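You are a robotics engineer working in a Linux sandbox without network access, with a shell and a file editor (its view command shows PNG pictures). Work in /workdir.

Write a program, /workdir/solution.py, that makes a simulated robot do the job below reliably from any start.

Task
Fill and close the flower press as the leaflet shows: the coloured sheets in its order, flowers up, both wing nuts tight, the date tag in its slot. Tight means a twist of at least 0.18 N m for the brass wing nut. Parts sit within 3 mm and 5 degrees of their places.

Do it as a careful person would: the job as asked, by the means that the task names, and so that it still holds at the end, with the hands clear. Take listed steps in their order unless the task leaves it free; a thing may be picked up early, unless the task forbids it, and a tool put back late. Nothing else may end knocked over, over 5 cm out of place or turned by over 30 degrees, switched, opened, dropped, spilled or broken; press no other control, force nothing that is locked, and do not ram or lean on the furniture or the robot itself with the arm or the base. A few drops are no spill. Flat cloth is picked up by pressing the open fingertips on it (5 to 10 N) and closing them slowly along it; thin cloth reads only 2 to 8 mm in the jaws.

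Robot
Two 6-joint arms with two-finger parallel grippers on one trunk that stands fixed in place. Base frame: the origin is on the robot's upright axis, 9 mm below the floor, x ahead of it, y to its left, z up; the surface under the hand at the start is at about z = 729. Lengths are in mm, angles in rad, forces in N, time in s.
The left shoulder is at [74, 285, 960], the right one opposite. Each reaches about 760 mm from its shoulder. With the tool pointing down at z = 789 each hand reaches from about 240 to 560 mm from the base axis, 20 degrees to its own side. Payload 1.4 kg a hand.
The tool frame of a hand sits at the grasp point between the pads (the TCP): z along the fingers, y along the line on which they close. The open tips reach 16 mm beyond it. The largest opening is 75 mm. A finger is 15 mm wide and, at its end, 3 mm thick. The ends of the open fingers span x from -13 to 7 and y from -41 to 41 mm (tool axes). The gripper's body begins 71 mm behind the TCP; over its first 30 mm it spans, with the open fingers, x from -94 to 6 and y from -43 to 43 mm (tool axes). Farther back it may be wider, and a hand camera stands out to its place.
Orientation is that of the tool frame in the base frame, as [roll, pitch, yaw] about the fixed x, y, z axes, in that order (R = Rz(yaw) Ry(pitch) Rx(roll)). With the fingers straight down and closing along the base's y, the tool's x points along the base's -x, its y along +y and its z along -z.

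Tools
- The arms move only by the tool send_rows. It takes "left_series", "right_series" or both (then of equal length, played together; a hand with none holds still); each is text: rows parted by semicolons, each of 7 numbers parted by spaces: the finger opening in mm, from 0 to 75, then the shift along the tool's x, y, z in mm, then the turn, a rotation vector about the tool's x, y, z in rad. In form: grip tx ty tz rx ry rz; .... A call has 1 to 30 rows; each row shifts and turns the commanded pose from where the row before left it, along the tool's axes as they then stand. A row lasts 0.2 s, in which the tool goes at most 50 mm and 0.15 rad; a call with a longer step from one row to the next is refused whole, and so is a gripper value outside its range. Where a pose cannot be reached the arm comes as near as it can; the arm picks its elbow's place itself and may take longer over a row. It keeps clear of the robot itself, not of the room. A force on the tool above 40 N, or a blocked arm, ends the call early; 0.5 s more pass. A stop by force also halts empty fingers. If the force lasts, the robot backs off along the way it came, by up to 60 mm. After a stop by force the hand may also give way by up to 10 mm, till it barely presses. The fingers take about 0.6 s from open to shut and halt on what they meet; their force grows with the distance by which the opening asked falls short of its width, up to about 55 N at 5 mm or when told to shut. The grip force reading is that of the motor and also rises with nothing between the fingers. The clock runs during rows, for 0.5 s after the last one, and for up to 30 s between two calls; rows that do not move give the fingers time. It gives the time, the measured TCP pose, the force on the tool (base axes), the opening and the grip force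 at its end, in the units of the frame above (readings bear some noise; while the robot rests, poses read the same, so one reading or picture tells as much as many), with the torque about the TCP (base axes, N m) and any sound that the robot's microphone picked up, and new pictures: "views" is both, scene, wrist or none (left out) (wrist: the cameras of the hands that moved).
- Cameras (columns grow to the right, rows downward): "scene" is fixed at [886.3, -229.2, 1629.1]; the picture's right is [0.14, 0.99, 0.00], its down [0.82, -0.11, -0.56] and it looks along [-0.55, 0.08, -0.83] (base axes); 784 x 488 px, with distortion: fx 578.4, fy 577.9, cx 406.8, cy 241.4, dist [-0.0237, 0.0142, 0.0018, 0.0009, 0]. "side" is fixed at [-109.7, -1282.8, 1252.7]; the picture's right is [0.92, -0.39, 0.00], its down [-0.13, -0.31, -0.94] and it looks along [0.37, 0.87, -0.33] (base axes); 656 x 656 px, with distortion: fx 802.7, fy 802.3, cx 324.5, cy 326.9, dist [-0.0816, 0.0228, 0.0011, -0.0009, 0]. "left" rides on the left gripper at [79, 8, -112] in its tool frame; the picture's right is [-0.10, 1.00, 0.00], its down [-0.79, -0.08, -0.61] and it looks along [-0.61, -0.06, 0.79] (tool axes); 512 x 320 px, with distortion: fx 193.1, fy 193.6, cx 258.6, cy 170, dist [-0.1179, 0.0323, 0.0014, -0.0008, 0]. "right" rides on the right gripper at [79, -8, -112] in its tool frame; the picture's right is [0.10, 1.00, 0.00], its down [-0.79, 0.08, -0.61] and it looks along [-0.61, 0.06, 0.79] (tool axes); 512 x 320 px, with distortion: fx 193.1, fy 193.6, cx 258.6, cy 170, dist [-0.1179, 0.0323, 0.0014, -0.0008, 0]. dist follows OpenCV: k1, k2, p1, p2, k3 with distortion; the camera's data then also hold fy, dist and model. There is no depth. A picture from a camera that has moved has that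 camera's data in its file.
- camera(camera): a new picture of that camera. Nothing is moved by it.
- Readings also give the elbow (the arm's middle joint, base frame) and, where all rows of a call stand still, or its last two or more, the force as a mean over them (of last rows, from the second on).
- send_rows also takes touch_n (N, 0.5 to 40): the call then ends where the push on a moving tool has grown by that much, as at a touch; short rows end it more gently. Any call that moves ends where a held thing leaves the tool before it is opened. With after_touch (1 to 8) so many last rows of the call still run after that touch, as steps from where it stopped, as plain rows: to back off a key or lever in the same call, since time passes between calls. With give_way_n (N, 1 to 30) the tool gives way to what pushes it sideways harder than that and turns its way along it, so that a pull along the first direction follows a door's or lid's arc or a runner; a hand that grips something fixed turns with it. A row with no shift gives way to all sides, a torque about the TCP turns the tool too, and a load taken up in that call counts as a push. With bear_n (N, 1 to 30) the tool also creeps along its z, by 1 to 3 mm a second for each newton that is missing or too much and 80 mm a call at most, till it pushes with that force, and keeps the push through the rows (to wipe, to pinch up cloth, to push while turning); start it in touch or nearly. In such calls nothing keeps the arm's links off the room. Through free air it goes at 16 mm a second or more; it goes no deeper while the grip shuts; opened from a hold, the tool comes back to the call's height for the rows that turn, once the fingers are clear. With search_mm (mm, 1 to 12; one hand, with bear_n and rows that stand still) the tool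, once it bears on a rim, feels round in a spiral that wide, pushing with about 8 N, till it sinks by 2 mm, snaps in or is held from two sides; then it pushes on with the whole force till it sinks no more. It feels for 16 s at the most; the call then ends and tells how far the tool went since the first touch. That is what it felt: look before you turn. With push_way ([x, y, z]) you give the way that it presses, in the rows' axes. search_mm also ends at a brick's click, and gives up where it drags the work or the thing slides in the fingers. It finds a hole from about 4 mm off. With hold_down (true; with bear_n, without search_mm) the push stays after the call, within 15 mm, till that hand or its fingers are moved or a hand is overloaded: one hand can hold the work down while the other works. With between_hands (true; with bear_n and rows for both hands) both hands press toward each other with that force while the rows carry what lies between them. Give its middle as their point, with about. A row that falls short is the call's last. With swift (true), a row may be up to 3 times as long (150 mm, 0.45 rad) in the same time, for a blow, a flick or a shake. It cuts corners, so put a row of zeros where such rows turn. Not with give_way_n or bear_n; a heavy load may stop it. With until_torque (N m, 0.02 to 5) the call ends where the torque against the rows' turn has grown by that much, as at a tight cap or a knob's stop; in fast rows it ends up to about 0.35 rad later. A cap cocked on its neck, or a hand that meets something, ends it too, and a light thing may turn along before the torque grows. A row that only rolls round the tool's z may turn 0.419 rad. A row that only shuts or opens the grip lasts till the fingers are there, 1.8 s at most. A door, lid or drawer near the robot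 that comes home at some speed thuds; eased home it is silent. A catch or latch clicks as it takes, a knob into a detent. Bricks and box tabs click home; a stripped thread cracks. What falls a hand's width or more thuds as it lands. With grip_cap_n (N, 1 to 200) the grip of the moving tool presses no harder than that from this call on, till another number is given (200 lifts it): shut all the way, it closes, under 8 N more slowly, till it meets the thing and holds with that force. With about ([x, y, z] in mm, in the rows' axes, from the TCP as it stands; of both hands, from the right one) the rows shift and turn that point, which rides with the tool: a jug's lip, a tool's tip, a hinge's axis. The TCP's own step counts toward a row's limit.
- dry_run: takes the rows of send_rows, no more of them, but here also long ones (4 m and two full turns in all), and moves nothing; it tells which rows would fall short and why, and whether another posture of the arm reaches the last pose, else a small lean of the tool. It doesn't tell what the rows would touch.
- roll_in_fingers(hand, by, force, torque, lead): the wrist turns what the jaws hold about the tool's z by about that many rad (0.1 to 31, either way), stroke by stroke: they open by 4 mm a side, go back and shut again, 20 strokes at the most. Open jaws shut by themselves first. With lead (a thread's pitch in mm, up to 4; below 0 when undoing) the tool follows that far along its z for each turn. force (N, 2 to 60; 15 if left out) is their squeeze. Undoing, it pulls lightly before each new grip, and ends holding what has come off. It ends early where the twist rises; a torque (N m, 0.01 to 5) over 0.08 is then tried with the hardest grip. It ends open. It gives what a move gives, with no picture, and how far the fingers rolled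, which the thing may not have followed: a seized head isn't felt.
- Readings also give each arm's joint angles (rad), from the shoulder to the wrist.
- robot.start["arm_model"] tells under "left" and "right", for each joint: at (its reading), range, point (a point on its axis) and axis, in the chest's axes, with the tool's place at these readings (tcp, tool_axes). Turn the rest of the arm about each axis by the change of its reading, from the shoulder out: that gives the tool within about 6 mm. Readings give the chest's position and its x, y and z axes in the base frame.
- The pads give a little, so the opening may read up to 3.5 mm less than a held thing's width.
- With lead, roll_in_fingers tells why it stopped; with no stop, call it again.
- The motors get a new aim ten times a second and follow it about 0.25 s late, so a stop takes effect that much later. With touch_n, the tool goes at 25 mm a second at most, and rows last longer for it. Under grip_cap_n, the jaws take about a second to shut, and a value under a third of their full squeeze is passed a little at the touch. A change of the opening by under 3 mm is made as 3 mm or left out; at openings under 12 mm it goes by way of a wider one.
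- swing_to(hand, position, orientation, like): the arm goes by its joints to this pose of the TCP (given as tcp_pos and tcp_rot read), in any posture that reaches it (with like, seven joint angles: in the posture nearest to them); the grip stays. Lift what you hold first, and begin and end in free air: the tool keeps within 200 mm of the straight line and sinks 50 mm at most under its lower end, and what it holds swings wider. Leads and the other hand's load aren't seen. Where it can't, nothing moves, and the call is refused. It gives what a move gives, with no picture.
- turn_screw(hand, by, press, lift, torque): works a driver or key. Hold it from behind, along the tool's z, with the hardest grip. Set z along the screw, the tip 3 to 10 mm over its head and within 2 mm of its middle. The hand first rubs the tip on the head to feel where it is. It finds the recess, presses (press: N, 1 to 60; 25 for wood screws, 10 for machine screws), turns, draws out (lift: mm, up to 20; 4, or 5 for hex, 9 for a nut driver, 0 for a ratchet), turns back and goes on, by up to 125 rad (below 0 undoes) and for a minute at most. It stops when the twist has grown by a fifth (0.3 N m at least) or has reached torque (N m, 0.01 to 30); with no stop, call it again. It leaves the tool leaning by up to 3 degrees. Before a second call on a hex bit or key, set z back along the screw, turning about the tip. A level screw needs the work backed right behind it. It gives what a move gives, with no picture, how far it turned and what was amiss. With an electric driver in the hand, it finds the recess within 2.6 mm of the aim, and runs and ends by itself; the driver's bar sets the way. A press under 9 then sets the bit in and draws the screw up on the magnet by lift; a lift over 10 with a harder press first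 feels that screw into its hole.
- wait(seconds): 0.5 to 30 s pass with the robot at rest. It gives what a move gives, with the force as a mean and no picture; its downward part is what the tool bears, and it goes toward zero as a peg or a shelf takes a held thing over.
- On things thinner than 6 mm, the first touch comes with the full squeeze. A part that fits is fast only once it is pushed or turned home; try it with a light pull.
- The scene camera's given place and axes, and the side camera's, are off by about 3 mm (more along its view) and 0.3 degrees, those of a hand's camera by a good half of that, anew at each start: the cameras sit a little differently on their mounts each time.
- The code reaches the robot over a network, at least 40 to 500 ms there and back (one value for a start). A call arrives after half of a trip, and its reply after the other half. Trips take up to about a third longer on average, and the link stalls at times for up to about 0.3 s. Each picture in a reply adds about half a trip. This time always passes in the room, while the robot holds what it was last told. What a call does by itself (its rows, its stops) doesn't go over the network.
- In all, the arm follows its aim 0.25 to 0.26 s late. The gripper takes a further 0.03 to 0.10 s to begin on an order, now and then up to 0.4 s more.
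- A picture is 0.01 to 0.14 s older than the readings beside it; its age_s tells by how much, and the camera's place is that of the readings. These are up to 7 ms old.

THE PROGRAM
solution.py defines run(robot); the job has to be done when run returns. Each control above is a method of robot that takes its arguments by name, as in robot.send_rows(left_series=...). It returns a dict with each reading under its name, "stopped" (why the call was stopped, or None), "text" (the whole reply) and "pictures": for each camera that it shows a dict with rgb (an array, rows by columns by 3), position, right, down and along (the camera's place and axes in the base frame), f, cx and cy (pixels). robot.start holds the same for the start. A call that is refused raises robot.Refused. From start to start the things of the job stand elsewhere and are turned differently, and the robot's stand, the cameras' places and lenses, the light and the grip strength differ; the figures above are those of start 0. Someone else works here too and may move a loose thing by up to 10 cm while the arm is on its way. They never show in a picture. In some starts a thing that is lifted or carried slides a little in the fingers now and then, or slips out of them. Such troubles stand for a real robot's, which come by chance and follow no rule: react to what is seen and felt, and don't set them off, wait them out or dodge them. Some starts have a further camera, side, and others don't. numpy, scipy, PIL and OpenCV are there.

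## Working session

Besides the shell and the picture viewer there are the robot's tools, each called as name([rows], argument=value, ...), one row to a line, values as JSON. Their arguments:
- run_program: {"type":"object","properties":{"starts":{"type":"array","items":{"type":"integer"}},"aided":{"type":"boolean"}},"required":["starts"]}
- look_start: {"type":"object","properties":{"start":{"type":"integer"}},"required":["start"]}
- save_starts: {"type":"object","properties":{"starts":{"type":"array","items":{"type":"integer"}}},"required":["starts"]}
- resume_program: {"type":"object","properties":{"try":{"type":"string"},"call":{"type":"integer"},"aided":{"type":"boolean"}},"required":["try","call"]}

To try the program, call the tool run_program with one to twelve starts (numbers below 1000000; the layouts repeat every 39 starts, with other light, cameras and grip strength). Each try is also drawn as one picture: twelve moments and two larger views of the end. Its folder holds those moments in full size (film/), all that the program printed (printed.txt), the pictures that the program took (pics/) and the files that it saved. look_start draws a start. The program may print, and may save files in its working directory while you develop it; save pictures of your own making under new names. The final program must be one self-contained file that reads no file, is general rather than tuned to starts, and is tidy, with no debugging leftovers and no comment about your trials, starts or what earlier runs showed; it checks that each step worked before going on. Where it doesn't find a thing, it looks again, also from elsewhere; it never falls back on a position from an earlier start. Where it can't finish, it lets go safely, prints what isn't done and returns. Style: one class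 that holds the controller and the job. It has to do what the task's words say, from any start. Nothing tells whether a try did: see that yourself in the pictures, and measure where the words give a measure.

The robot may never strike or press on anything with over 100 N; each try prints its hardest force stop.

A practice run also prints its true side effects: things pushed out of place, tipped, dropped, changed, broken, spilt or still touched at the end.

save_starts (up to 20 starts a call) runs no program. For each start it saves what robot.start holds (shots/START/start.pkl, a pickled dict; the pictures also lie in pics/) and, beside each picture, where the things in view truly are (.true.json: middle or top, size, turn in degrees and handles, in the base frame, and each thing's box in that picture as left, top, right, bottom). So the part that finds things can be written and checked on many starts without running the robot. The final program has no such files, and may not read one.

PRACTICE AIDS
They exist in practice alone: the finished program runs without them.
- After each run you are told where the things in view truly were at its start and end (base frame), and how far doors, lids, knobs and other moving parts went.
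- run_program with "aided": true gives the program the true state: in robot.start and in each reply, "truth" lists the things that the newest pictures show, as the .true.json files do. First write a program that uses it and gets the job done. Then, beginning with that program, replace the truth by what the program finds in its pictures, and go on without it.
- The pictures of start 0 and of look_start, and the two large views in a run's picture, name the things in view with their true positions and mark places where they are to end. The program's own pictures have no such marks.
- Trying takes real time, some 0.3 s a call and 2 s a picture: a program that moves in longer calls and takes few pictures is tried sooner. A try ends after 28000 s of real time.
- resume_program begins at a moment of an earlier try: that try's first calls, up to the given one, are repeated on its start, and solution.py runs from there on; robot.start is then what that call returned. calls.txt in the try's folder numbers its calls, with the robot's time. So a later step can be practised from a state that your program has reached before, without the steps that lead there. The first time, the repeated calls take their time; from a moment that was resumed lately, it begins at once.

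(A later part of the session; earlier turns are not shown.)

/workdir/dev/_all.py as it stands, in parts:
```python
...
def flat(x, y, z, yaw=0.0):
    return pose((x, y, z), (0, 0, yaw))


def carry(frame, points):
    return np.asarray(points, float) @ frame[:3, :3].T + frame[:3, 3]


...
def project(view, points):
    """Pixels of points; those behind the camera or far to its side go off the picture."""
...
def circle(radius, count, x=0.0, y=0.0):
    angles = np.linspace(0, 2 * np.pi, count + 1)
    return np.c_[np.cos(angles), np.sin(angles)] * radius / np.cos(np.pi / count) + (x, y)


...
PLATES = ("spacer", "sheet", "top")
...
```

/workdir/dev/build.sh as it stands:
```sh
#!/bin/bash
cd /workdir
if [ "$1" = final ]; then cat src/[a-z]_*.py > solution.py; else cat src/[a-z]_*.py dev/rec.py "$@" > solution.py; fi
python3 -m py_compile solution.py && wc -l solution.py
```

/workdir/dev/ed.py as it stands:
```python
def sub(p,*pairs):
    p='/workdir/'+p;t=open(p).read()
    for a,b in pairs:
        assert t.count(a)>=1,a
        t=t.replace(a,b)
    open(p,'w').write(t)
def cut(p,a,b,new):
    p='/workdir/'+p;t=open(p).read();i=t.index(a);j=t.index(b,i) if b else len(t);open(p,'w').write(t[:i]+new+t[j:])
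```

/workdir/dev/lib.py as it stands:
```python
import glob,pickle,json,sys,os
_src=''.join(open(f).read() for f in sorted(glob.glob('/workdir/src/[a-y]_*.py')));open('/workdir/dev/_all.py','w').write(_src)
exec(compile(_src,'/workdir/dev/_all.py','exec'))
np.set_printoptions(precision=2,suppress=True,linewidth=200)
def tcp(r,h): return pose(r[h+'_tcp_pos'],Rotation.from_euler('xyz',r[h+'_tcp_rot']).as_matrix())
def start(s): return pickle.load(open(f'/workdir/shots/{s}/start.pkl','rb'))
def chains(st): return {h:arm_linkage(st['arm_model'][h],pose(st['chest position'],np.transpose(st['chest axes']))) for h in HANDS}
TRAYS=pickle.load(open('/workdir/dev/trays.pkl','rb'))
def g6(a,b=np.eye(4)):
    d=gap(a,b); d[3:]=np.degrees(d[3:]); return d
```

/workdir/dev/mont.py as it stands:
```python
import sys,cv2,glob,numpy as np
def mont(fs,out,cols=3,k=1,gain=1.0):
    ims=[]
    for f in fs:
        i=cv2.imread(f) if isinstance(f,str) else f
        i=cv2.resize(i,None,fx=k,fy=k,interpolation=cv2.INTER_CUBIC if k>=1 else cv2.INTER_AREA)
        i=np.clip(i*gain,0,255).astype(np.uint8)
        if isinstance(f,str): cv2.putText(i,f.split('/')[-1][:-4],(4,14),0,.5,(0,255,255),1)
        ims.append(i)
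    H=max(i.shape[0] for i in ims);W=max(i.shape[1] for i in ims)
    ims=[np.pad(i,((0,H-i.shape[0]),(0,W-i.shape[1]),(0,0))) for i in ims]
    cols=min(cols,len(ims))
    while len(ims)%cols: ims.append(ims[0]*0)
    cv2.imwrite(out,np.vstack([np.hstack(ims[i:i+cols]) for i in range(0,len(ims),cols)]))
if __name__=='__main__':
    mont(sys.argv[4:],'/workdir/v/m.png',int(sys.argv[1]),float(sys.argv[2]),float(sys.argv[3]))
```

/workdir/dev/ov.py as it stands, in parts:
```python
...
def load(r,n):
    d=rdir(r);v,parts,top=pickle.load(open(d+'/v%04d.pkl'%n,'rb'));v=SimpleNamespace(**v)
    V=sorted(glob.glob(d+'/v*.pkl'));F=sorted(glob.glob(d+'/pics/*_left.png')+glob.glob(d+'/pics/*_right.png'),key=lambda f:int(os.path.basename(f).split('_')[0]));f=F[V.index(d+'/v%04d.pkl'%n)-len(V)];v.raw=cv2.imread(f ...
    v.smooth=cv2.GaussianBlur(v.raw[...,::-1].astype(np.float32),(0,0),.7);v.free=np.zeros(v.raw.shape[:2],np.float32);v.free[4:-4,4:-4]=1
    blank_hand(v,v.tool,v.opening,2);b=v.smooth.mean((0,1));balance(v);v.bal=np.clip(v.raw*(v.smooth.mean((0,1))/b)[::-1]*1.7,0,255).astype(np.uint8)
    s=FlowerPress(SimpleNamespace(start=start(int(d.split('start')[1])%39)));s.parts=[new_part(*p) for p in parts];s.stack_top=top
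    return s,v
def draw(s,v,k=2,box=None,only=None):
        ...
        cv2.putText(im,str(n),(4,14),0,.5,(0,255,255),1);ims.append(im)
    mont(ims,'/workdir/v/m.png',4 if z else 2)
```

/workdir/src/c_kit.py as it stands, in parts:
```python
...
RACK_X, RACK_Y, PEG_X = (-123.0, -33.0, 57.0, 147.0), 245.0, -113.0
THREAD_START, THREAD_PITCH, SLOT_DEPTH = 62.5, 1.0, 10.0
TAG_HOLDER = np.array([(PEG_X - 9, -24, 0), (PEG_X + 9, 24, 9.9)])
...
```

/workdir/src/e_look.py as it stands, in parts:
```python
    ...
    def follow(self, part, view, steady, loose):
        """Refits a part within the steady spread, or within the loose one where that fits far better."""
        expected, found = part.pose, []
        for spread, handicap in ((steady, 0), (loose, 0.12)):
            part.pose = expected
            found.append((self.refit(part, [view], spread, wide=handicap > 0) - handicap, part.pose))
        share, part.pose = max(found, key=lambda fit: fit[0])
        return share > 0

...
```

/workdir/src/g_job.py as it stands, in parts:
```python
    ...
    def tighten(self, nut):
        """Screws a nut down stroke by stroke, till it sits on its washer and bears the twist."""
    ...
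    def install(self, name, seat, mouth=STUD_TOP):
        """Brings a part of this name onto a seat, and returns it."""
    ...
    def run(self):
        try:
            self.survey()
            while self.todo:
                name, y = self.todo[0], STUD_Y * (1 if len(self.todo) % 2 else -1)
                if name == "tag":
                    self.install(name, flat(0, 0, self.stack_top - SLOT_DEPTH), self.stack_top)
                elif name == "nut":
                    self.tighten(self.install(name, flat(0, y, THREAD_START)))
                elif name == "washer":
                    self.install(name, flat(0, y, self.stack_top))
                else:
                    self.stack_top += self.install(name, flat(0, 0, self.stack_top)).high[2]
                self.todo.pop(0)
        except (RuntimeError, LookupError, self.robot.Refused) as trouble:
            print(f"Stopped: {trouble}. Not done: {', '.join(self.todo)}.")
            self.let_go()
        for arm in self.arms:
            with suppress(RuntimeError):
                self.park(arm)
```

resume_program(try="017_start39", call=604)

```text
start 39: the program ran to its end; ended at 1174 s after 22 calls; force stops 0; side effects: none; picture: runs/018_start39/film.png
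truly, at the start (base frame, mm): corrugated spacer middle [305.0, 81.0, 738.0], turned -94.0 degrees; daisy blotter sheet middle [447.0, -422.0, 737.0], turned -94.0 degrees; corrugated spacer middle [395.0, 74.0, 738.0], turned -94.0 degrees; violet blotter sheet middle [268.0, -408.0, 737.0], turned -94.0 degrees; corrugated spacer middle [485.0, 67.0, 738.0], turned -94.0 degrees; poppy blotter sheet middle [537.0, -428.0, 737.0], turned -94.0 degrees; corrugated spacer middle [574.0, 60.0, 738.0], turned -94.0 degrees; fern blotter sheet middle [357.0, -415.0, 737.0], turned -94.0 degrees; corrugated spacer middle [494.0, -179.0, 738.0], turned -94.0 degrees; flower press top middle [575.0, -186.0, 742.0], turned -94.0 degrees; brass washer middle [300.0, -109.0, 736.0], turned -94.0 degrees; brass washer middle [292.0, -219.0, 736.0], turned -94.0 degrees; date tag middle [296.0, -164.0, 751.0], turned -94.0 degrees; brass wing nut middle [338.0, -287.0, 733.0], turned -44.0 degrees; brass wing nut middle [350.0, -165.0, 733.0], turned -20.0 degrees; badge press ram middle [388.0, 375.0, 850.0], slid to -0.0 (shut 0.0, open 52.0)
truly, at the end (base frame, mm): corrugated spacer middle [408.0, -173.0, 742.0], turned -95.0 degrees; daisy blotter sheet middle [409.0, -173.0, 745.0], turned -95.0 degrees; corrugated spacer middle [409.0, -172.0, 748.0], turned -95.0 degrees; violet blotter sheet middle [410.0, -173.0, 751.0], turned -95.0 degrees; corrugated spacer middle [408.0, -173.0, 754.0], turned -95.0 degrees; poppy blotter sheet middle [409.0, -172.0, 757.0], turned -95.0 degrees; fern blotter sheet middle [409.0, -173.0, 763.0], turned -95.0 degrees; corrugated spacer middle [410.0, -172.0, 760.0], turned -94.0 degrees; flower press top middle [410.0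, -172.0, 774.0], turned -95.0 degrees; brass washer middle [416.0, -95.0, 781.0], turned -93.0 degrees; brass washer middle [404.0, -250.0, 781.0], turned -92.0 degrees; date tag middle [410.0, -172.0, 796.0], turned -95.0 degrees; brass wing nut middle [403.0, -250.0, 790.0], turned -73.0 degrees; brass wing nut middle [415.0, -95.0, 790.0], turned -37.0 degrees; badge press lever middle [373.0, 376.0, 1064.0], turned to -0.0 degrees (shut 0.0, open 70.0)
truly, parts that move: badge press ram slides from 0 (shut) to 52 (open) mm: -0 at the start, -0 to -0 on the way, -0 at the end; badge press lever turns from 0 (shut) to 70 (open) degrees: -0 at the start, -0 to -0 on the way, -0 at the end
calls 22 real 59 s, of it robot 58 s
```

```bash
cd /workdir/runs/018_start39 && cut -c1-130 dbg.txt | head -60
```

```text
0 t1139 ===== tag
0 t1139 approach right tag [-113.0 -2.6 46.0 90.2 0.0 -0.0] 18 
2 t1144  look r [-115.6 -7.7 74.0 91.4 -0.4 0.5] n188 0.97 inn [-0.4 -0.3 -1.0] o17.8 F [-0.9 0.1 1.7] tz-0.07
2 t1144    refit tag [-113.3 -0.0 -0.0 0.0 -0.0 0.2] n39 0.88 step [-0.3 -0.0 0.0 0.0 -0.0 -0.0]
2 t1144    refitW tag [-113.7 -2.5 -0.0 -0.0 0.0 0.5] n43 0.98 step [0.0 -0.1 -0.0 -0.0 0.0 -0.0]
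4 t1146  look r [-112.5 -2.8 64.3 90.2 -0.1 -0.0] n174 0.97 inn [-0.4 0.0 -0.2] o17.8 F [-0.5 -1.1 1.7] tz-0.02
4 t1146    refit tag [-113.5 -0.0 -0.0 0.0 -0.0 0.2] n39 0.84 step [-0.2 -0.0 0.0 -0.0 -0.0 0.0]
4 t1146    refitW tag [-113.8 -2.6 -0.0 -0.0 0.0 1.2] n45 0.98 step [0.0 -0.1 -0.0 -0.0 0.0 -0.0]
6 t1149  look r [-113.7 -5.2 64.7 91.2 -0.2 -0.1] n171 0.96 inn [-0.1 -0.1 -0.4] o17.8 F [-0.3 -0.2 1.4] tz-0.03
6 t1149    refit tag [-113.8 -2.6 -0.0 -0.0 0.0 1.2] n46 1.00 step [-0.0 0.0 0.0 -0.0 0.0 0.0]
6 t1149    refitW tag [-113.8 -2.5 -0.0 -0.0 0.0 1.1] n46 1.00 step [-0.0 -0.0 -0.0 -0.0 0.0 -0.0]
6 t1149   shift [0.0 0.0 -18.7]
8 t1152   grip 0 3.4 33.6 tz0.01
9 t1152  look r [-113.4 -5.2 45.5 91.4 -0.2 -0.2] n151 0.97 inn [-0.2 -0.2 -0.4] o3.4 F [-1.1 0.6 1.0] tz0.01
9 t1152   shift [0.0 0.0 20.0]
11 t1154  look r [-112.9 -4.4 61.6 91.3 0.1 -0.2] n170 0.97 inn [-0.1 -0.2 -0.8] o3.4 F [3.3 1.5 -0.7] tz-0.04
11 t1154    refit tag [-113.1 -1.6 16.1 0.3 0.2 1.3] n27 0.90 step [0.0 -0.0 -0.0 -0.0 0.0 0.0]
11 t1154    refitW tag [-113.3 -3.6 15.0 -4.2 0.9 2.0] n33 1.00 step [0.0 0.1 0.0 -0.4 0.1 0.1]
11 t1154 insert [0.0 -2.6 100.0 90.0 -0.0 -0.0]
13 t1158  look r [0.6 1.4 114.2 89.9 0.2 -0.1] n270 0.96 inn [-0.5 0.2 0.2] o3.4 F [-1.5 -0.1 1.6] tz-0.06
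13 t1158    refit tag [0.5 4.3 68.7 0.4 0.1 -0.0] n28 0.94 step [0.0 0.0 0.0 0.0 -0.0 0.1]
13 t1158    refitW tag [0.3 -3.9 62.1 -9.1 1.1 1.1] n44 1.00 step [0.0 0.5 -1.6 0.1 0.3 0.1]
15 t1161  look r [-0.3 -3.4 102.9 90.1 0.1 0.2] n267 0.98 inn [-0.2 0.0 0.1] o3.4 F [-0.2 -0.3 1.0] tz-0.01
15 t1161    refit tag [-0.1 -0.5 57.4 0.3 -0.2 0.3] n30 1.00 step [0.0 -0.0 -0.0 -0.0 -0.0 0.1]
15 t1161    refitW tag [-0.2 -0.1 55.4 2.0 -0.2 1.3] n31 1.00 step [-0.1 -0.1 -0.6 1.1 0.1 0.3]
15 t1161   shift [0.0 0.0 -12.4]
17 t1164  look r [-0.2 -4.1 90.7 90.2 -0.1 0.1] n259 0.97 inn [0.1 -0.4 -0.1] o3.4 F [1.2 0.3 5.7] tz-0.04
17 t1164    refit tag [-0.1 -1.4 45.2 0.1 -0.1 0.3] n11 1.00 step [0.0 0.0 0.0 0.0 -0.0 0.0]
17 t1164    refitW tag [0.3 1.8 45.6 5.4 -0.7 0.2] n9 1.00 step [0.0 -0.0 0.0 0.8 -0.1 -0.0]
17 t1164   shift [0.0 0.0 -1.2]
18 t1166   pre-open [-0.2 -4.4 90.8 90.2 -0.1 0.1] F [1.7 0.6 5.1] T [ 0.12  0.   -0.03]
19 t1167   grip 18 18.3 0.0 tz-0.01
19 t1167   shift [0.0 0.0 20.0]
21 t1169  look r [-0.5 -4.3 103.3 90.2 -0.2 -0.1] n257 0.96 inn [0.0 -0.1 -0.8] o18.3 F [0.0 -0.8 -1.2] tz-0.04
21 t1169    refit tag [-0.4 -0.0 44.0 -0.0 0.6 0.9] n40 0.85 step [-0.1 0.0 -0.0 -0.0 0.6 0.6]
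21 t1169    refit tag [0.0 -0.0 44.0 -0.0 0.0 0.7] n42 0.89 step [0.0 -0.0 -0.0 -0.0 0.0 -0.2]
21 t1169 seated True [0.0 -0.0 44.0 -0.0 0.0 0.7]
```

```bash
cd /workdir/dev && cat > /tmp/e.py <<'EOF'
from ed import *
sub('src/e_look.py',("((steady, 0), (loose, 0.12)):","((steady, 0), (loose, 0.3 if part.kind == \"tag\" else 0.12)):"))
sub('src/c_kit.py',("62.5, 1.0, 10.0","62.5, 1.0, 9.0"))
sub('src/g_job.py',("""                    self.tighten(self.install(name, flat(0, y, THREAD_START)))
""","""                    nuts = [part for part in self.parts if part.kind == "nut" and part.state == "placed"]
                    for nut in [self.install(name, flat(0, y, THREAD_START))] + nuts:
                        self.tighten(nut)
"""))
open('sum.sh','w').write('''#!/bin/bash
# brief account of runs: time per part, landings, troubles
for d in /workdir/runs/$1*; do echo "## $(basename $d)"; awk '/=====/{if(n)printf "%s:%d ",n,substr($2,2)-t; n=substr($4,1,3) "@" $1; t=substr($2,2)} /!! advance/{printf "!"} END{print n}' $d/dbg.txt; done
''')
EOF
PYTHONPATH=. python3 /tmp/e.py; chmod +x sum.sh; ./build.sh dev/hook.py
```

```text
1612 solution.py
```

run_program(starts=[44,45,46,47])

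```text
start 44: the program ran to its end; ended at 1575 s after 660 calls; force stops 0; side effects: none; picture: runs/019_start44/film.png
truly, at the start (base frame, mm): corrugated spacer middle [403.0, 107.0, 751.0], turned -96.0 degrees; daisy blotter sheet middle [534.0, -399.0, 750.0], turned -96.0 degrees; corrugated spacer middle [493.0, 98.0, 751.0], turned -96.0 degrees; violet blotter sheet middle [355.0, -381.0, 750.0], turned -96.0 degrees; corrugated spacer middle [583.0, 89.0, 751.0], turned -96.0 degrees; poppy blotter sheet middle [623.0, -407.0, 750.0], turned -96.0 degrees; corrugated spacer middle [672.0, 80.0, 751.0], turned -96.0 degrees; fern blotter sheet middle [444.0, -390.0, 750.0], turned -96.0 degrees; corrugated spacer middle [586.0, -158.0, 751.0], turned -96.0 degrees; flower press top middle [668.0, -166.0, 755.0], turned -96.0 degrees; brass washer middle [395.0, -83.0, 749.0], turned -96.0 degrees; brass washer middle [384.0, -193.0, 749.0], turned -96.0 degrees; date tag middle [389.0, -138.0, 764.0], turned -96.0 degrees; brass wing nut middle [423.0, -167.0, 746.0], turned 87.0 degrees; brass wing nut middle [341.0, -177.0, 746.0], turned -167.0 degrees; flower press base middle [501.0, -149.0, 776.0], turned -96.0 degrees
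truly, at the end (base frame, mm): corrugated spacer middle [501.0, -149.0, 755.0], turned -96.0 degrees; daisy blotter sheet middle [501.0, -149.0, 757.0], turned -96.0 degrees; corrugated spacer middle [502.0, -149.0, 760.0], turned -96.0 degrees; violet blotter sheet middle [502.0, -149.0, 763.0], turned -96.0 degrees; corrugated spacer middle [501.0, -149.0, 766.0], turned -96.0 degrees; poppy blotter sheet middle [502.0, -149.0, 769.0], turned -96.0 degrees; corrugated spacer middle [502.0, -150.0, 778.0], turned -96.0 degrees; fern blotter sheet middle [501.0, -149.0, 775.0], turned -96.0 degrees; corrugated spacer middle [501.0, -149.0, 772.0], turned -96.0 degrees; flower press top middle [501.0, -149.0, 786.0], turned -95.0 degrees; brass washer middle [510.0, -72.0, 793.0], turned -66.0 degrees; brass washer middle [494.0, -226.0, 793.0], turned -96.0 degrees; date tag middle [389.0, -138.0, 764.0], turned -96.0 degrees; brass wing nut middle [423.0, -167.0, 746.0], turned 87.0 degrees; brass wing nut middle [351.0, -119.0, 746.0], turned -180.0 degrees; badge press lever middle [478.0, 401.0, 1077.0], turned to -0.0 degrees (shut 0.0, open 70.0)
truly, parts that move: badge press lever turns from 0 (shut) to 70 (open) degrees: -0 at the start, -0 to -0 on the way, -0 at the end; badge press ram slides from 0 (shut) to 52 (open) mm: -0 at the start, -0 to -0 on the way, -0 at the end
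Trying again: the nut doesn't lie in the fingers as it should.
Trying again: the nut doesn't lie in the fingers as it should.
Trying again: the nut doesn't lie in the fingers as it should.
Trying again: the nut doesn't lie in the fingers as it should.
Trying again: the nut doesn't lie in the fingers as it should.
Trying again: the nut doesn't lie in the fingers as it should.
Trying again: the nut doesn't lie in the fingers as it should.
Trying again: the nut doesn't lie in the fingers as it should.
Trying again: the nut doesn't lie in the fingers as it should.
Trying again: the nut doesn't lie in the fingers as it should.
Stopped: the nut can't be put in its place. Not done: nut, nut, tag.
calls 660 real 1630 s, of it robot 1577 s

start 45: the program ran to its end; ended at 530 s after 165 calls; force stops 0; side effects: none; picture: runs/019_start45/film.png
truly, at the start (base frame, mm): corrugated spacer middle [260.0, 209.0, 745.0], turned -84.0 degrees; daisy blotter sheet middle [487.0, -260.0, 744.0], turned -84.0 degrees; corrugated spacer middle [349.0, 218.0, 745.0], turned -84.0 degrees; violet blotter sheet middle [308.0, -278.0, 744.0], turned -84.0 degrees; corrugated spacer middle [439.0, 227.0, 745.0], turned -84.0 degrees; poppy blotter sheet middle [577.0, -252.0, 744.0], turned -84.0 degrees; corrugated spacer middle [529.0, 236.0, 745.0], turned -84.0 degrees; fern blotter sheet middle [398.0, -269.0, 744.0], turned -84.0 degrees; corrugated spacer middle [491.0, -14.0, 745.0], turned -84.0 degrees; flower press top middle [573.0, -6.0, 749.0], turned -84.0 degrees; brass washer middle [289.0, 21.0, 743.0], turned -84.0 degrees; brass washer middle [300.0, -88.0, 743.0], turned -84.0 degrees; date tag middle [294.0, -33.0, 758.0], turned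 -84.0 degrees; brass wing nut middle [189.0, 123.0, 731.0], turned -178.0 degrees; brass wing nut middle [225.0, 39.0, 740.0], turned -42.0 degrees; flower press base middle [407.0, -22.0, 770.0], turned -84.0 degrees
truly, at the end (base frame, mm): corrugated spacer middle [260.0, 209.0, 745.0], turned -84.0 degrees; daisy blotter sheet middle [487.0, -260.0, 744.0], turned -84.0 degrees; corrugated spacer middle [349.0, 218.0, 745.0], turned -84.0 degrees; violet blotter sheet middle [308.0, -278.0, 744.0], turned -84.0 degrees; corrugated spacer middle [439.0, 227.0, 745.0], turned -84.0 degrees; poppy blotter sheet middle [577.0, -252.0, 744.0], turned -84.0 degrees; corrugated spacer middle [529.0, 236.0, 745.0], turned -84.0 degrees; fern blotter sheet middle [398.0, -269.0, 744.0], turned -84.0 degrees; corrugated spacer middle [491.0, -14.0, 745.0], turned -84.0 degrees; flower press top middle [573.0, -6.0, 749.0], turned -84.0 degrees; brass washer middle [289.0, 21.0, 743.0], turned -84.0 degrees; brass washer middle [300.0, -88.0, 743.0], turned -84.0 degrees; date tag middle [294.0, -33.0, 758.0], turned -84.0 degrees; brass wing nut middle [189.0, 123.0, 731.0], turned -178.0 degrees; brass wing nut middle [225.0, 39.0, 740.0], turned -42.0 degrees; badge press lever middle [275.0, 512.0, 1071.0], turned to -0.0 degrees (shut 0.0, open 70.0)
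truly, parts that move: badge press lever turns from 0 (shut) to 70 (open) degrees: -0 at the start, -0 to -0 on the way, -0 at the end
Stopped: the nut is nowhere to be seen. Not done: spacer, pink sheet, spacer, yellow sheet, spacer, blue sheet, spacer, green sheet, spacer, top, washer, washer, nut, nut, tag.
calls 165 real 359 s, of it robot 342 s

start 46: the program ran to its end; ended at 918 s after 507 calls; force stops 0; side effects: none; picture: runs/019_start46/film.png
truly, at the start (base frame, mm): corrugated spacer middle [288.0, 141.0, 739.0], turned -85.0 degrees; daisy blotter sheet middle [506.0, -333.0, 738.0], turned -85.0 degrees; corrugated spacer middle [377.0, 148.0, 739.0], turned -85.0 degrees; violet blotter sheet middle [327.0, -348.0, 738.0], turned -85.0 degrees; corrugated spacer middle [467.0, 155.0, 739.0], turned -85.0 degrees; poppy blotter sheet middle [596.0, -326.0, 738.0], turned -85.0 degrees; corrugated spacer middle [557.0, 162.0, 739.0], turned -85.0 degrees; fern blotter sheet middle [416.0, -340.0, 738.0], turned -85.0 degrees; corrugated spacer middle [514.0, -87.0, 739.0], turned -85.0 degrees; flower press top middle [596.0, -80.0, 743.0], turned -85.0 degrees; brass washer middle [313.0, -48.0, 738.0], turned -85.0 degrees; brass washer middle [321.0, -157.0, 738.0], turned -85.0 degrees; date tag middle [317.0, -103.0, 752.0], turned -85.0 degrees; brass wing nut middle [261.0, -181.0, 735.0], turned -175.0 degrees; brass wing nut middle [364.0, -40.0, 735.0], turned -7.0 degrees; flower press base middle [430.0, -94.0, 764.0], turned -85.0 degrees
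truly, at the end (base frame, mm): corrugated spacer middle [430.0, -93.0, 743.0], turned -85.0 degrees; daisy blotter sheet middle [429.0, -95.0, 746.0], turned -85.0 degrees; corrugated spacer middle [430.0, -94.0, 749.0], turned -86.0 degrees; violet blotter sheet middle [430.0, -94.0, 752.0], turned -85.0 degrees; corrugated spacer middle [430.0, -93.0, 755.0], turned -85.0 degrees; corrugated spacer middle [430.0, -94.0, 760.0], turned 95.0 degrees; flower press top middle [429.0, -93.0, 774.0], turned -86.0 degrees; brass washer middle [424.0, -16.0, 782.0], turned -33.0 degrees; brass washer middle [435.0, -171.0, 782.0], turned -54.0 degrees; date tag middle [317.0, -103.0, 752.0], turned -85.0 degrees; brass wing nut middle [261.0, -181.0, 735.0], turned -175.0 degrees; brass wing nut middle [418.0, -30.0, 789.0], turned 4.0 degrees; badge press lever middle [309.0, 443.0, 1065.0], turned to -0.0 degrees (shut 0.0, open 70.0)
truly, parts that move: badge press lever turns from 0 (shut) to 70 (open) degrees: -0 at the start, -0 to -0 on the way, -0 at the end; badge press ram slides from 0 (shut) to 52 (open) mm: -0 at the start, -0 to -0 on the way, -0 at the end
Trying again: the washer doesn't lie in the fingers as it should.
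Stopped: the nut is nowhere to be seen. Not done: nut, nut, tag.
calls 507 real 1040 s, of it robot 1014 s

start 47: the program ran to its end; ended at 1176 s after 541 calls; force stops 7, the hardest at 51 N; side effects: none; picture: runs/019_start47/film.png
truly, at the start (base frame, mm): corrugated spacer middle [282.0, 185.0, 742.0], turned -86.0 degrees; daisy blotter sheet middle [495.0, -291.0, 741.0], turned -86.0 degrees; corrugated spacer middle [372.0, 191.0, 742.0], turned -86.0 degrees; violet blotter sheet middle [315.0, -304.0, 741.0], turned -86.0 degrees; corrugated spacer middle [462.0, 198.0, 742.0], turned -86.0 degrees; poppy blotter sheet middle [585.0, -285.0, 741.0], turned -86.0 degrees; corrugated spacer middle [551.0, 204.0, 742.0], turned -86.0 degrees; fern blotter sheet middle [405.0, -297.0, 741.0], turned -86.0 degrees; corrugated spacer middle [506.0, -45.0, 742.0], turned -86.0 degrees; flower press top middle [588.0, -39.0, 746.0], turned -86.0 degrees; brass washer middle [305.0, -4.0, 741.0], turned -86.0 degrees; brass washer middle [312.0, -113.0, 741.0], turned -86.0 degrees; date tag middle [309.0, -58.0, 755.0], turned -86.0 degrees; brass wing nut middle [455.0, 84.0, 738.0], turned 2.0 degrees; brass wing nut middle [233.0, -135.0, 726.0], turned 52.0 degrees; flower press base middle [421.0, -51.0, 768.0], turned -86.0 degrees
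truly, at the end (base frame, mm): corrugated spacer middle [433.0, -26.0, 753.0], turned -119.0 degrees; daisy blotter sheet middle [433.0, -25.0, 756.0], turned -119.0 degrees; corrugated spacer middle [433.0, -25.0, 759.0], turned -119.0 degrees; violet blotter sheet middle [432.0, -25.0, 762.0], turned -119.0 degrees; corrugated spacer middle [432.0, -25.0, 764.0], turned -119.0 degrees; poppy blotter sheet middle [431.0, -25.0, 767.0], turned -119.0 degrees; corrugated spacer middle [431.0, -25.0, 776.0], turned -119.0 degrees; fern blotter sheet middle [431.0, -25.0, 773.0], turned -119.0 degrees; corrugated spacer middle [431.0, -25.0, 770.0], turned 61.0 degrees; flower press top middle [430.0, -26.0, 784.0], turned -119.0 degrees; brass washer middle [467.0, 42.0, 795.0], turned -100.0 degrees; brass washer middle [391.0, -93.0, 788.0], turned 103.0 degrees; date tag middle [309.0, -59.0, 755.0], turned -86.0 degrees; brass wing nut middle [467.0, 42.0, 810.0], turned -112.0 degrees; brass wing nut middle [233.0, -135.0, 726.0], turned 52.0 degrees; badge press lever middle [307.0, 488.0, 1069.0], turned to -0.0 degrees (shut 0.0, open 70.0)
truly, parts that move: badge press lever turns from 0 (shut) to 70 (open) degrees: -0 at the start, -0 to -0 on the way, -0 at the end
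s asked; the commanded pose now lies on the row's line, as far along as the tool got
  STOP 524 stopped in row 11 (left hand): the force on the tool passed its limit at 51 N (the readings are from after the stop); the commanded pose is now the measured one
Trying again: the left arm didn't finish a move (stopped in row 11 (left hand): the force on the tool passed its limit at 51 N (the readings are from after the stop); the commanded pose is now the measured one).
  STOP 528 stopped in row 22 (left hand): the force on the tool passed its limit at 47 N (the readings are from after the stop); the commanded pose is now the measured one
Trying again: the left arm didn't finish a move (stopped in row 22 (left hand): the force on the tool passed its limit at 47 N (the readings are from after the stop); the commanded pose is now the measured one).
  STOP 531 stopped in row 22 (left hand): the force on the tool passed its limit at 49 N (the readings are from after the stop); the commanded pose is now the measured one
Trying again: the left arm didn't finish a move (stopped in row 22 (left hand): the force on the tool passed its limit at 49 N (the readings are from after the stop); the commanded pose is now the measured one).
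  STOP 534 stopped in row 22 (left hand): the force on the tool passed its limit at 47 N (the readings are from after the stop); the commanded pose is now the measured one
Trying again: the left arm didn't finish a move (stopped in row 22 (left hand): the force on the tool passed its limit at 47 N (the readings are from after the stop); the commanded pose is now the measured one).
  STOP 537 stopped in row 22 (left hand): the force on the tool passed its limit at 47 N (the readings are from after the stop); the commanded pose is now the measured one
Trying again: the left arm didn't finish a move (stopped in row 22 (left hand): the force on the tool passed its limit at 47 N (the readings are from after the stop); the commanded pose is now the measured one).
  STOP 540 stopped in row 23 (left hand): the force on the tool passed its limit at 43 N (the readings are from after the stop); the commanded pose is now the measured one
Trying again: the left arm didn't finish a move (stopped in row 23 (left hand): the force on the tool passed its limit at 43 N (the readings are from after the stop); the commanded pose is now the measured one).
Stopped: the nut can't be put in its place. Not done: nut, nut, tag.
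calls 541 real 1649 s, of it robot 1621 s
```

```bash
cd /workdir && dev/sum.sh 019; cd runs/019_start47; head -12 printed.txt | cut -c1-200; awk '/===== nut/{f=1} f' dbg.txt | grep -v refitW | head -60 | cut -c1-130
```

```text
## 019_start44
spa@31:48 pin@54:43 spa@74:48 yel@96:54 spa@122:34 spa@132:90 blu@169:23 blu@178:37 blu@193:65 spa@223:42 gre@243:42 spa@264:34 spa@273:58 spa@291:87 top@331:22 top@340:52 was@363:48 was@388:45 !nut@410:48 !nut@431:58 !nut@455:58 !nut@479:62 !nut@505:62 !nut@531:58 !nut@555:62 !nut@581:62 !nut@607:62 !nut@633
## 019_start45

## 019_start46
spa@26:38 pin@51:29 spa@70:37 yel@92:39 spa@114:81 blu@172:46 spa@200:47 gre@231:33 spa@254:53 top@289:20 top@297:51 !was@330:39 was@351:50 was@379:41 nut@407:49 nut@440
## 019_start47
spa@24:54 pin@50:53 spa@76:57 yel@106:78 spa@148:47 blu@171:62 spa@203:64 gre@237:45 spa@262:44 top@283:29 top@295:69 was@327:34 !was@346:45 was@367:69 !nut@401:60 !nut@430:67 !nut@459:64 !nut@487:70 !nut@518:22 !nut@524:14 !nut@528:12 !nut@531:13 !nut@534:12 !nut@537
Trying again: the washer doesn't lie in the fingers as it should.
Trying again: the nut doesn't lie in the fingers as it should.
Trying again: the nut doesn't lie in the fingers as it should.
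Trying again: the nut doesn't lie in the fingers as it should.
Trying again: the nut doesn't lie in the fingers as it should.
  STOP 515 stopped in row 2 (left hand): the force on the tool passed its limit at 48 N (the readings are from after the stop); the commanded pose is now the measured one
  STOP 516 stopped in row 3 (left hand): the force on the tool changed by as much as was asked; the commanded pose now lies on the row's line, as far along as the tool got
  STOP 524 stopped in row 11 (left hand): the force on the tool passed its limit at 51 N (the readings are from after the stop); the commanded pose is now the measured one
Trying again: the left arm didn't finish a move (stopped in row 11 (left hand): the force on the tool passed its limit at 51 N (the readings are from after the stop); the commanded pose is now the mea
  STOP 528 stopped in row 22 (left hand): the force on the tool passed its limit at 47 N (the readings are from after the stop); the commanded pose is now the measured one
Trying again: the left arm didn't finish a move (stopped in row 22 (left hand): the force on the tool passed its limit at 47 N (the readings are from after the stop); the commanded pose is now the mea
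  STOP 531 stopped in row 22 (left hand): the force on the tool passed its limit at 49 N (the readings are from after the stop); the commanded pose is now the measured one
401 t825 ===== nut
401 t825 approach left nut [43.3 131.4 19.5 87.8 -12.0 0.0] 44.3 
404 t838  look l [43.2 132.5 48.4 87.7 -11.7 0.0] n231 0.99 inn [-0.0 -0.5 1.0] o44.1 F [-0.2 -1.0 1.8] tz0.02
404 t838    refit nut [42.8 132.3 -0.1 0.0 -0.0 88.0] n53 1.00 step [-0.5 0.4 0.0 -0.0 -0.0 0.2]
406 t841  look l [43.6 130.9 36.6 88.1 -11.9 0.2] n212 0.95 inn [0.1 -0.4 0.2] o44.1 F [-0.3 1.7 2.7] tz0.05
406 t841    refit nut [42.6 132.1 -0.1 0.0 -0.0 87.8] n53 0.97 step [-0.2 -0.2 0.0 -0.0 0.0 -0.2]
408 t844  look l [43.2 132.1 38.3 87.8 -12.2 -0.3] n214 0.96 inn [0.1 -0.0 0.2] o44.1 F [-0.5 -0.4 1.4] tz0.07
408 t844    refit nut [42.7 132.2 -0.1 0.0 -0.0 88.2] n53 0.98 step [0.1 0.0 -0.0 -0.0 0.0 0.4]
408 t844   shift [0.0 0.0 -18.8]
410 t850   grip 0 30.0 16.5 tz0.00
411 t850  look l [43.8 131.7 17.7 87.7 -12.4 -0.1] n199 0.94 inn [0.5 1.2 -0.2] o30.0 F [-1.4 -0.1 1.5] tz0.00
411 t850   shift [0.0 0.0 20.0]
413 t852  look l [43.1 132.1 32.9 87.7 -12.4 -0.1] n213 0.95 inn [-0.4 -0.2 -1.0] o30.0 F [1.3 -0.9 -2.2] tz-0.01
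413 t852    refit nut [43.1 132.3 15.0 0.0 0.2 87.9] n40 1.00 step [0.0 -0.2 -0.1 -0.1 0.0 0.2]
413 t852 insert [-0.2 77.6 93.9 60.0 -12.0 -0.0]
415 t858  look l [0.1 76.5 109.6 59.8 -11.8 0.1] n314 0.99 inn [0.0 -0.2 1.2] o30.0 F [0.0 -0.1 1.6] tz0.05
415 t858    refit nut [0.3 76.8 91.7 0.1 -0.4 60.1] n28 0.71 step [-0.0 -0.0 -0.0 -0.0 0.0 0.1]
417 t861  look l [-1.1 78.9 93.6 59.5 -12.2 -0.1] n304 0.98 inn [0.1 -0.1 0.1] o30.0 F [-0.4 -0.1 1.5] tz0.03
417 t861    refit nut [-1.0 79.0 75.6 0.0 0.2 59.6] n19 0.49 step [-0.0 -0.0 -0.0 -0.1 0.1 -0.1]
419 t864  look l [-1.3 77.2 95.5 59.9 -12.0 -0.0] n302 0.98 inn [0.0 0.1 0.2] o30.0 F [-0.9 -0.3 0.9] tz0.06
419 t864    refit nut [-1.1 77.4 77.5 0.0 0.0 59.9] n19 0.47 step [0.0 -0.0 -0.0 -0.1 0.0 -0.1]
421 t867  look l [0.2 77.7 94.8 60.2 -12.0 0.0] n306 0.99 inn [0.1 -0.1 0.1] o30.0 F [-0.5 0.2 1.5] tz0.04
421 t867    refit nut [0.5 77.9 76.8 -0.0 -0.0 60.2] n18 0.44 step [0.0 0.0 0.0 -0.0 0.0 -0.1]
421 t867   shift [0.0 0.0 -11.5]
423 t871  look l [-0.5 78.8 82.5 60.2 -12.0 -0.1] n298 0.98 inn [-0.1 -0.3 0.1] o30.0 F [-3.4 0.6 1.6] tz0.03
423 t871    refit nut [-0.3 78.9 64.6 0.1 0.1 60.1] n16 0.40 step [-0.0 -0.0 -0.0 -0.0 0.0 0.0]
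423 t871 !! insert the nut doesn't lie in the fingers as it should
423 t871 !! advance the nut doesn't lie in the fingers as it should
425 t876  look l [42.7 132.4 43.1 88.4 -12.1 -0.1] n225 0.98 inn [-0.2 -0.4 0.3] o30.0 F [0.0 -0.1 2.0] tz0.06
427 t879  look l [42.6 132.0 29.5 88.3 -11.9 -0.1] n215 0.96 inn [0.1 0.0 0.2] o30.0 F [-0.7 0.4 2.2] tz0.01
427 t879   shift [0.0 0.0 -11.1]
428 t882   pre-open [42.5 132.7 19.7 88.3 -11.8 -0.3] F [-2.1 -0.2 1.2] T [0.03 0.07 0.04]
429 t883   grip 40.0 39.9 0.1 tz0.04
429 t883   shift [0.0 0.0 20.0]
430 t885 ===== nut
430 t885 find nut
433 t895  look l [35.7 123.9 51.4 -120.2 0.2 -0.6] n274 0.98 inn [-0.7 -0.7 0.4] o75.0 F [-0.4 -0.6 1.2] tz0.03
435 t903  look l [52.9 133.1 49.1 0.1 -0.1 -0.4] n292 0.99 inn [0.5 0.0 -0.1] o75.0 F [0.7 -0.1 1.6] tz0.03
435 t903   traces [42.3 131.5 4.6]
435 t903   traces [42.2 131.9 4.6]
435 t903    refit nut [42.7 131.9 -0.1 0.0 -0.0 89.1] n101 0.97 step [-0.4 -0.4 0.0 0.0 -0.0 -1.2]
435 t903 recognise True nut [42.7 131.9 -0.1 0.0 -0.0 89.1] tilt 0
435 t903 approach left nut [42.7 131.4 19.5 89.1 -12.0 0.0] 44.3 
437 t911  look l [43.1 130.6 46.7 88.9 -12.1 -0.3] n222 0.97 inn [-0.2 -0.4 0.4] o44.1 F [-2.8 1.2 1.3] tz0.04
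437 t911    refit nut [42.8 132.1 -0.1 0.0 -0.0 88.5] n52 0.98 step [0.1 0.2 0.0 -0.0 0.0 -0.6]
439 t914  look l [42.5 132.9 37.5 88.8 -11.9 -0.1] n215 0.96 inn [-0.2 -0.1 0.5] o44.1 F [-2.1 0.2 1.5] tz0.08
439 t914    refit nut [42.8 132.1 -0.1 0.0 -0.0 88.2] n54 0.98 step [-0.0 -0.0 -0.0 -0.0 -0.0 -0.3]
441 t917  look l [43.8 132.3 38.6 88.2 -12.0 0.1] n216 0.97 inn [0.3 -0.1 0.1] o44.1 F [-1.1 -1.4 1.2] tz0.06
441 t917    refit nut [42.9 132.2 -0.1 0.0 -0.0 88.1] n52 0.96 step [0.1 0.1 -0.0 -0.0 0.0 -0.1]
441 t917   shift [0.0 0.0 -19.1]
443 t923   grip 0 29.6 16.1 tz0.05
444 t923  look l [44.3 133.4 19.2 88.2 -12.2 0.1] n193 0.92 inn [0.4 0.5 -0.2] o29.6 F [-0.1 -0.6 0.7] tz0.05
444 t923   shift [0.0 0.0 20.0]
446 t925  look l [43.7 133.6 33.8 88.2 -12.2 0.1] n210 0.94 inn [0.6 1.5 -0.9] o29.6 F [2.8 -0.5 -2.6] tz-0.02
446 t925    refit nut [43.7 132.2 14.4 -0.2 0.1 88.2] n40 1.00 step [0.0 -0.1 -0.1 -0.2 0.0 0.0]
446 t925 insert [-0.2 77.6 93.9 60.0 -12.0 -0.0]
448 t930  look l [-0.1 78.1 109.2 59.7 -11.6 0.1] n315 0.99 inn [-0.4 -0.4 0.7] o29.6 F [-0.4 0.9 1.3] tz-0.02
448 t930    refit nut [-0.6 76.9 89.7 0.0 -0.3 59.8] n20 0.50 step [0.0 -0.0 -0.0 -0.1 0.0 -0.0]
450 t934  look l [1.1 78.6 97.6 60.0 -12.1 0.1] n310 0.99 inn [-0.0 -0.0 0.4] o29.6 F [-1.5 -0.6 0.4] tz0.03
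450 t934    refit nut [0.4 77.3 78.2 -0.2 0.1 60.1] n17 0.42 step [0.0 -0.0 -0.0 -0.0 -0.0 -0.1]
```

```bash
cd /workdir/runs; awk '/===== nut/{f=1} f' 019_start44/dbg.txt | grep -E "refit |!!|insert" | head -9 | cut -c1-110;  awk '/===== nut/{f=1} f' 019_start46/dbg.txt | grep -E "refit |!!|insert|shift|seated|recog|traces" | sed -n 6,32p | cut -c1-110; cd ../dev; cat > t14.py <<'EOF'
from ov import *
ims=[]
for a in sys.argv[2:]:
    r,ns=a.split(':')
    for n in ns.split(','):
        s,v=load(r,int(n));R=int(sys.argv[1]);k=150//R;x,y=project(v,carry(v.tool,(0,0,12))).astype(int)
        im=draw(s,v,k,(x,y,R),[p for p in s.parts if p.kind not in PLATES]);cv2.putText(im,r[4:]+':'+n,(4,14),0,.5,(0,255,255),1);ims.append(im)
mont(ims,'/workdir/v/m.png',4)
EOF
```

```text
413 t984    refit nut [-153.8 13.6 -0.0 -0.0 -0.0 -83.2] n50 0.93 step [0.0 -0.0 -0.0 0.0 -0.0 0.3]
415 t988    refit nut [-153.8 13.8 -0.0 -0.0 -0.0 -83.4] n48 0.86 step [0.0 0.2 0.0 -0.0 -0.0 -0.2]
417 t991    refit nut [-153.6 13.9 -0.0 -0.0 -0.0 -83.3] n47 0.85 step [0.1 0.1 -0.0 -0.0 -0.0 0.1]
422 t1000    refit nut [-152.4 14.3 17.3 -0.0 0.2 -83.1] n26 0.61 step [-0.1 0.3 0.2 0.2 0.0 0.1]
422 t1000 insert [0.4 77.8 93.9 150.0 -12.0 -0.0]
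424 t1006    refit nut [-1.6 78.9 90.8 0.1 -0.7 -30.1] n16 0.39 step [-0.0 0.0 0.0 0.0 0.0 -0.0]
424 t1006 !! insert the nut doesn't lie in the fingers as it should
424 t1006 !! advance the nut doesn't lie in the fingers as it should
437 t1040    refit nut [-153.6 13.0 -0.1 0.0 -0.0 -83.3] n81 0.76 step [-0.3 0.1 0.0 0.0 -0.0 -0.8]
416 t692 insert [-1.1 72.8 97.1 90.0 34.0 5.0]
418 t696    refit nut [-0.4 78.3 89.6 -0.2 -0.2 89.3] n35 0.86 step [0.0 0.0 -0.0 0.0 -0.0 0.0]
420 t699    refit nut [1.1 79.4 76.6 0.5 -0.6 89.9] n37 0.88 step [0.0 0.1 0.1 0.3 0.1 -0.1]
422 t701    refit nut [0.2 79.0 77.0 0.2 -0.4 89.7] n31 0.74 step [-0.0 0.0 -0.0 0.1 0.0 -0.0]
424 t704    refit nut [-0.4 78.5 76.8 0.2 -0.5 89.7] n31 0.74 step [-0.0 0.0 -0.0 0.1 0.0 -0.0]
424 t704   shift [0.0 0.0 -12.2]
426 t707    refit nut [3.1 80.1 67.9 8.0 -8.7 90.1] n6 0.16 step [-0.1 0.0 0.0 0.0 -0.0 0.0]
426 t707   shift [0.0 0.0 20.0]
428 t709    refit nut [-0.7 82.9 82.3 18.6 -16.6 90.2] n22 0.54 step [0.0 -0.0 -0.1 -0.2 -0.0 0.0]
430 t712    refit nut [-1.7 80.5 78.0 0.4 -1.2 90.2] n20 0.49 step [-0.0 0.0 0.0 0.1 0.0 -0.0]
432 t714    refit nut [0.3 77.0 77.0 -0.1 -0.8 89.8] n21 0.51 step [-0.1 0.1 0.1 0.3 -0.0 0.1]
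434 t717    refit nut [0.2 77.6 76.7 0.2 -0.4 89.9] n23 0.56 step [-0.0 0.0 -0.0 0.1 0.0 -0.1]
434 t717   shift [0.0 0.0 -11.4]
436 t720    refit nut [0.1 77.5 66.0 0.1 -0.3 89.7] n21 0.51 step [-0.0 -0.0 -0.1 -0.1 0.1 -0.2]
436 t720   shift [0.0 0.0 -3.5]
438 t722   shift [0.0 0.0 20.0]
440 t724    refit nut [0.0 78.0 62.5 0.0 0.0 89.8] n11 0.19 step [-0.2 0.0 0.0 0.0 0.2 -1.2]
440 t724 seated False [-0.8 76.9 63.3 0.2 0.0 89.8]
444 t736   traces
444 t736   traces
446 t742   traces
447 t742   traces
449 t747   traces
452 t755   traces
455 t764   traces
458 t772   traces
461 t781   traces
```

```bash
cd /workdir/dev; OMP_NUM_THREADS=1 python3 t14.py 37 019_47:415,421,423 019_44:422,424 019_46:424,426,428,434,436,440 019_44:404 2>&1 | tail -1
```

```text
(no output)
```

View /workdir/v/m.png

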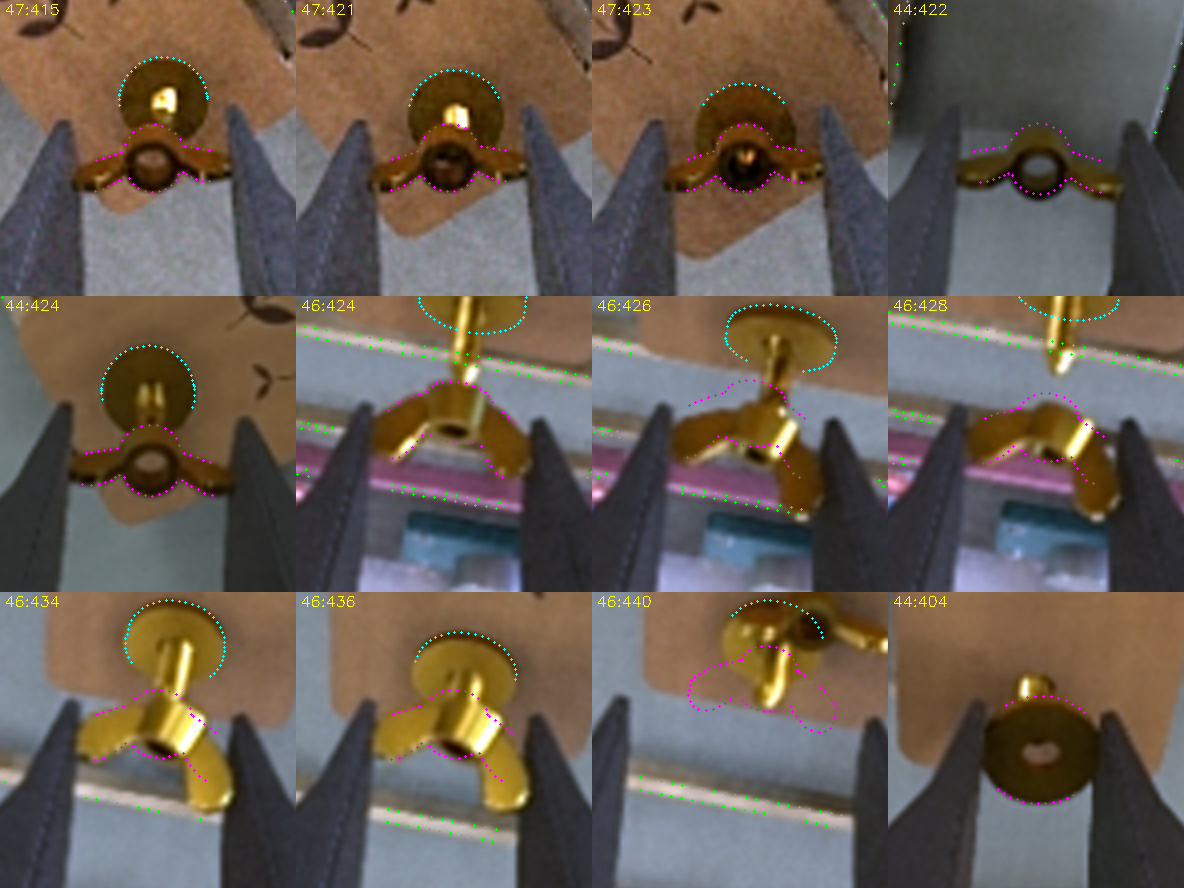

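```bash
cd /workdir/dev; cat > t15.py <<'EOF'
from ov import *
ims=[]
for a in sys.argv[2:]:
    r,ns=a.split(':')
    for n in ns.split(','):
        s,v=load(r,int(n));R=int(sys.argv[1]);k=200//R;y0=78*np.sign(v.tool[1,3]);x,y=project(v,(0,y0,66)).astype(int)
        im=draw(s,v,k,(x,y,R));cv2.putText(im,r[4:]+':'+n,(4,14),0,.5,(0,255,255),1)
        for z,rr in((74.3,1.3),(71,3),(58,3)):
            for p in project(v,np.c_[circle(rr,12,0,y0),[z]*13]): cv2.circle(im,tuple(((p+.5-(x-R,y-R))*k).astype(int).tolist()),1,(255,0,0),-1)
        ims.append(im)
mont(ims,'/workdir/v/m.png',3)
EOF
OMP_NUM_THREADS=1 python3 t15.py 50 019_46:418,424,428 019_47:415 019_44:424,410; grep -E "^(418|424|428) .*look" ../runs/019_start46/dbg.txt | cut -c1-100; grep "seated" ../runs/019_start4[467]/dbg.txt | grep -E " (42|54)\.0 " | cut -c9-100
```

```text
418 t696  look r [-1.1 69.7 111.3 89.8 36.9 5.3] n267 0.96 inn [-0.4 0.3 1.0] o29.6 F [0.0 -0.6 2.2]
424 t704  look r [-1.1 69.7 98.4 90.3 37.0 5.3] n265 0.94 inn [-0.1 0.2 0.3] o29.6 F [-0.2 1.0 1.8] 
428 t709  look r [-1.0 68.3 101.9 90.2 37.6 5.5] n256 0.94 inn [-0.3 -0.7 -0.8] o28.8 F [0.8 0.9 -3.
019_start44/dbg.txt:363 t881 seated True [-0.5 -0.3 42.0 -0.0 0.0 0.2]
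019_start44/dbg.txt:388 t929 seated True [0.3 77.6 54.0 -0.0 -0.0 30.2]
019_start44/dbg.txt:410 t974 seated True [-0.3 -77.8 54.0 0.0 0.0 0.2]
019_start46/dbg.txt:330 t545 seated True [-0.7 0.3 42.0 0.0 0.0 -0.2]
019_start46/dbg.txt:379 t634 seated True [0.1 77.7 54.0 -0.0 0.0 30.2]
019_start46/dbg.txt:407 t675 seated True [-0.6 -78.0 54.0 0.0 0.0 30.3]
019_start47/dbg.txt:327 t677 seated True [-0.3 0.0 42.0 0.0 0.0 -0.2]
019_start47/dbg.txt:346 t711 seated True [-0.2 78.2 54.0 0.0 0.0 -29.6]
019_start47/dbg.txt:401 t825 seated True [-0.9 -77.9 54.0 -0.0 -0.0 -149.6]
```

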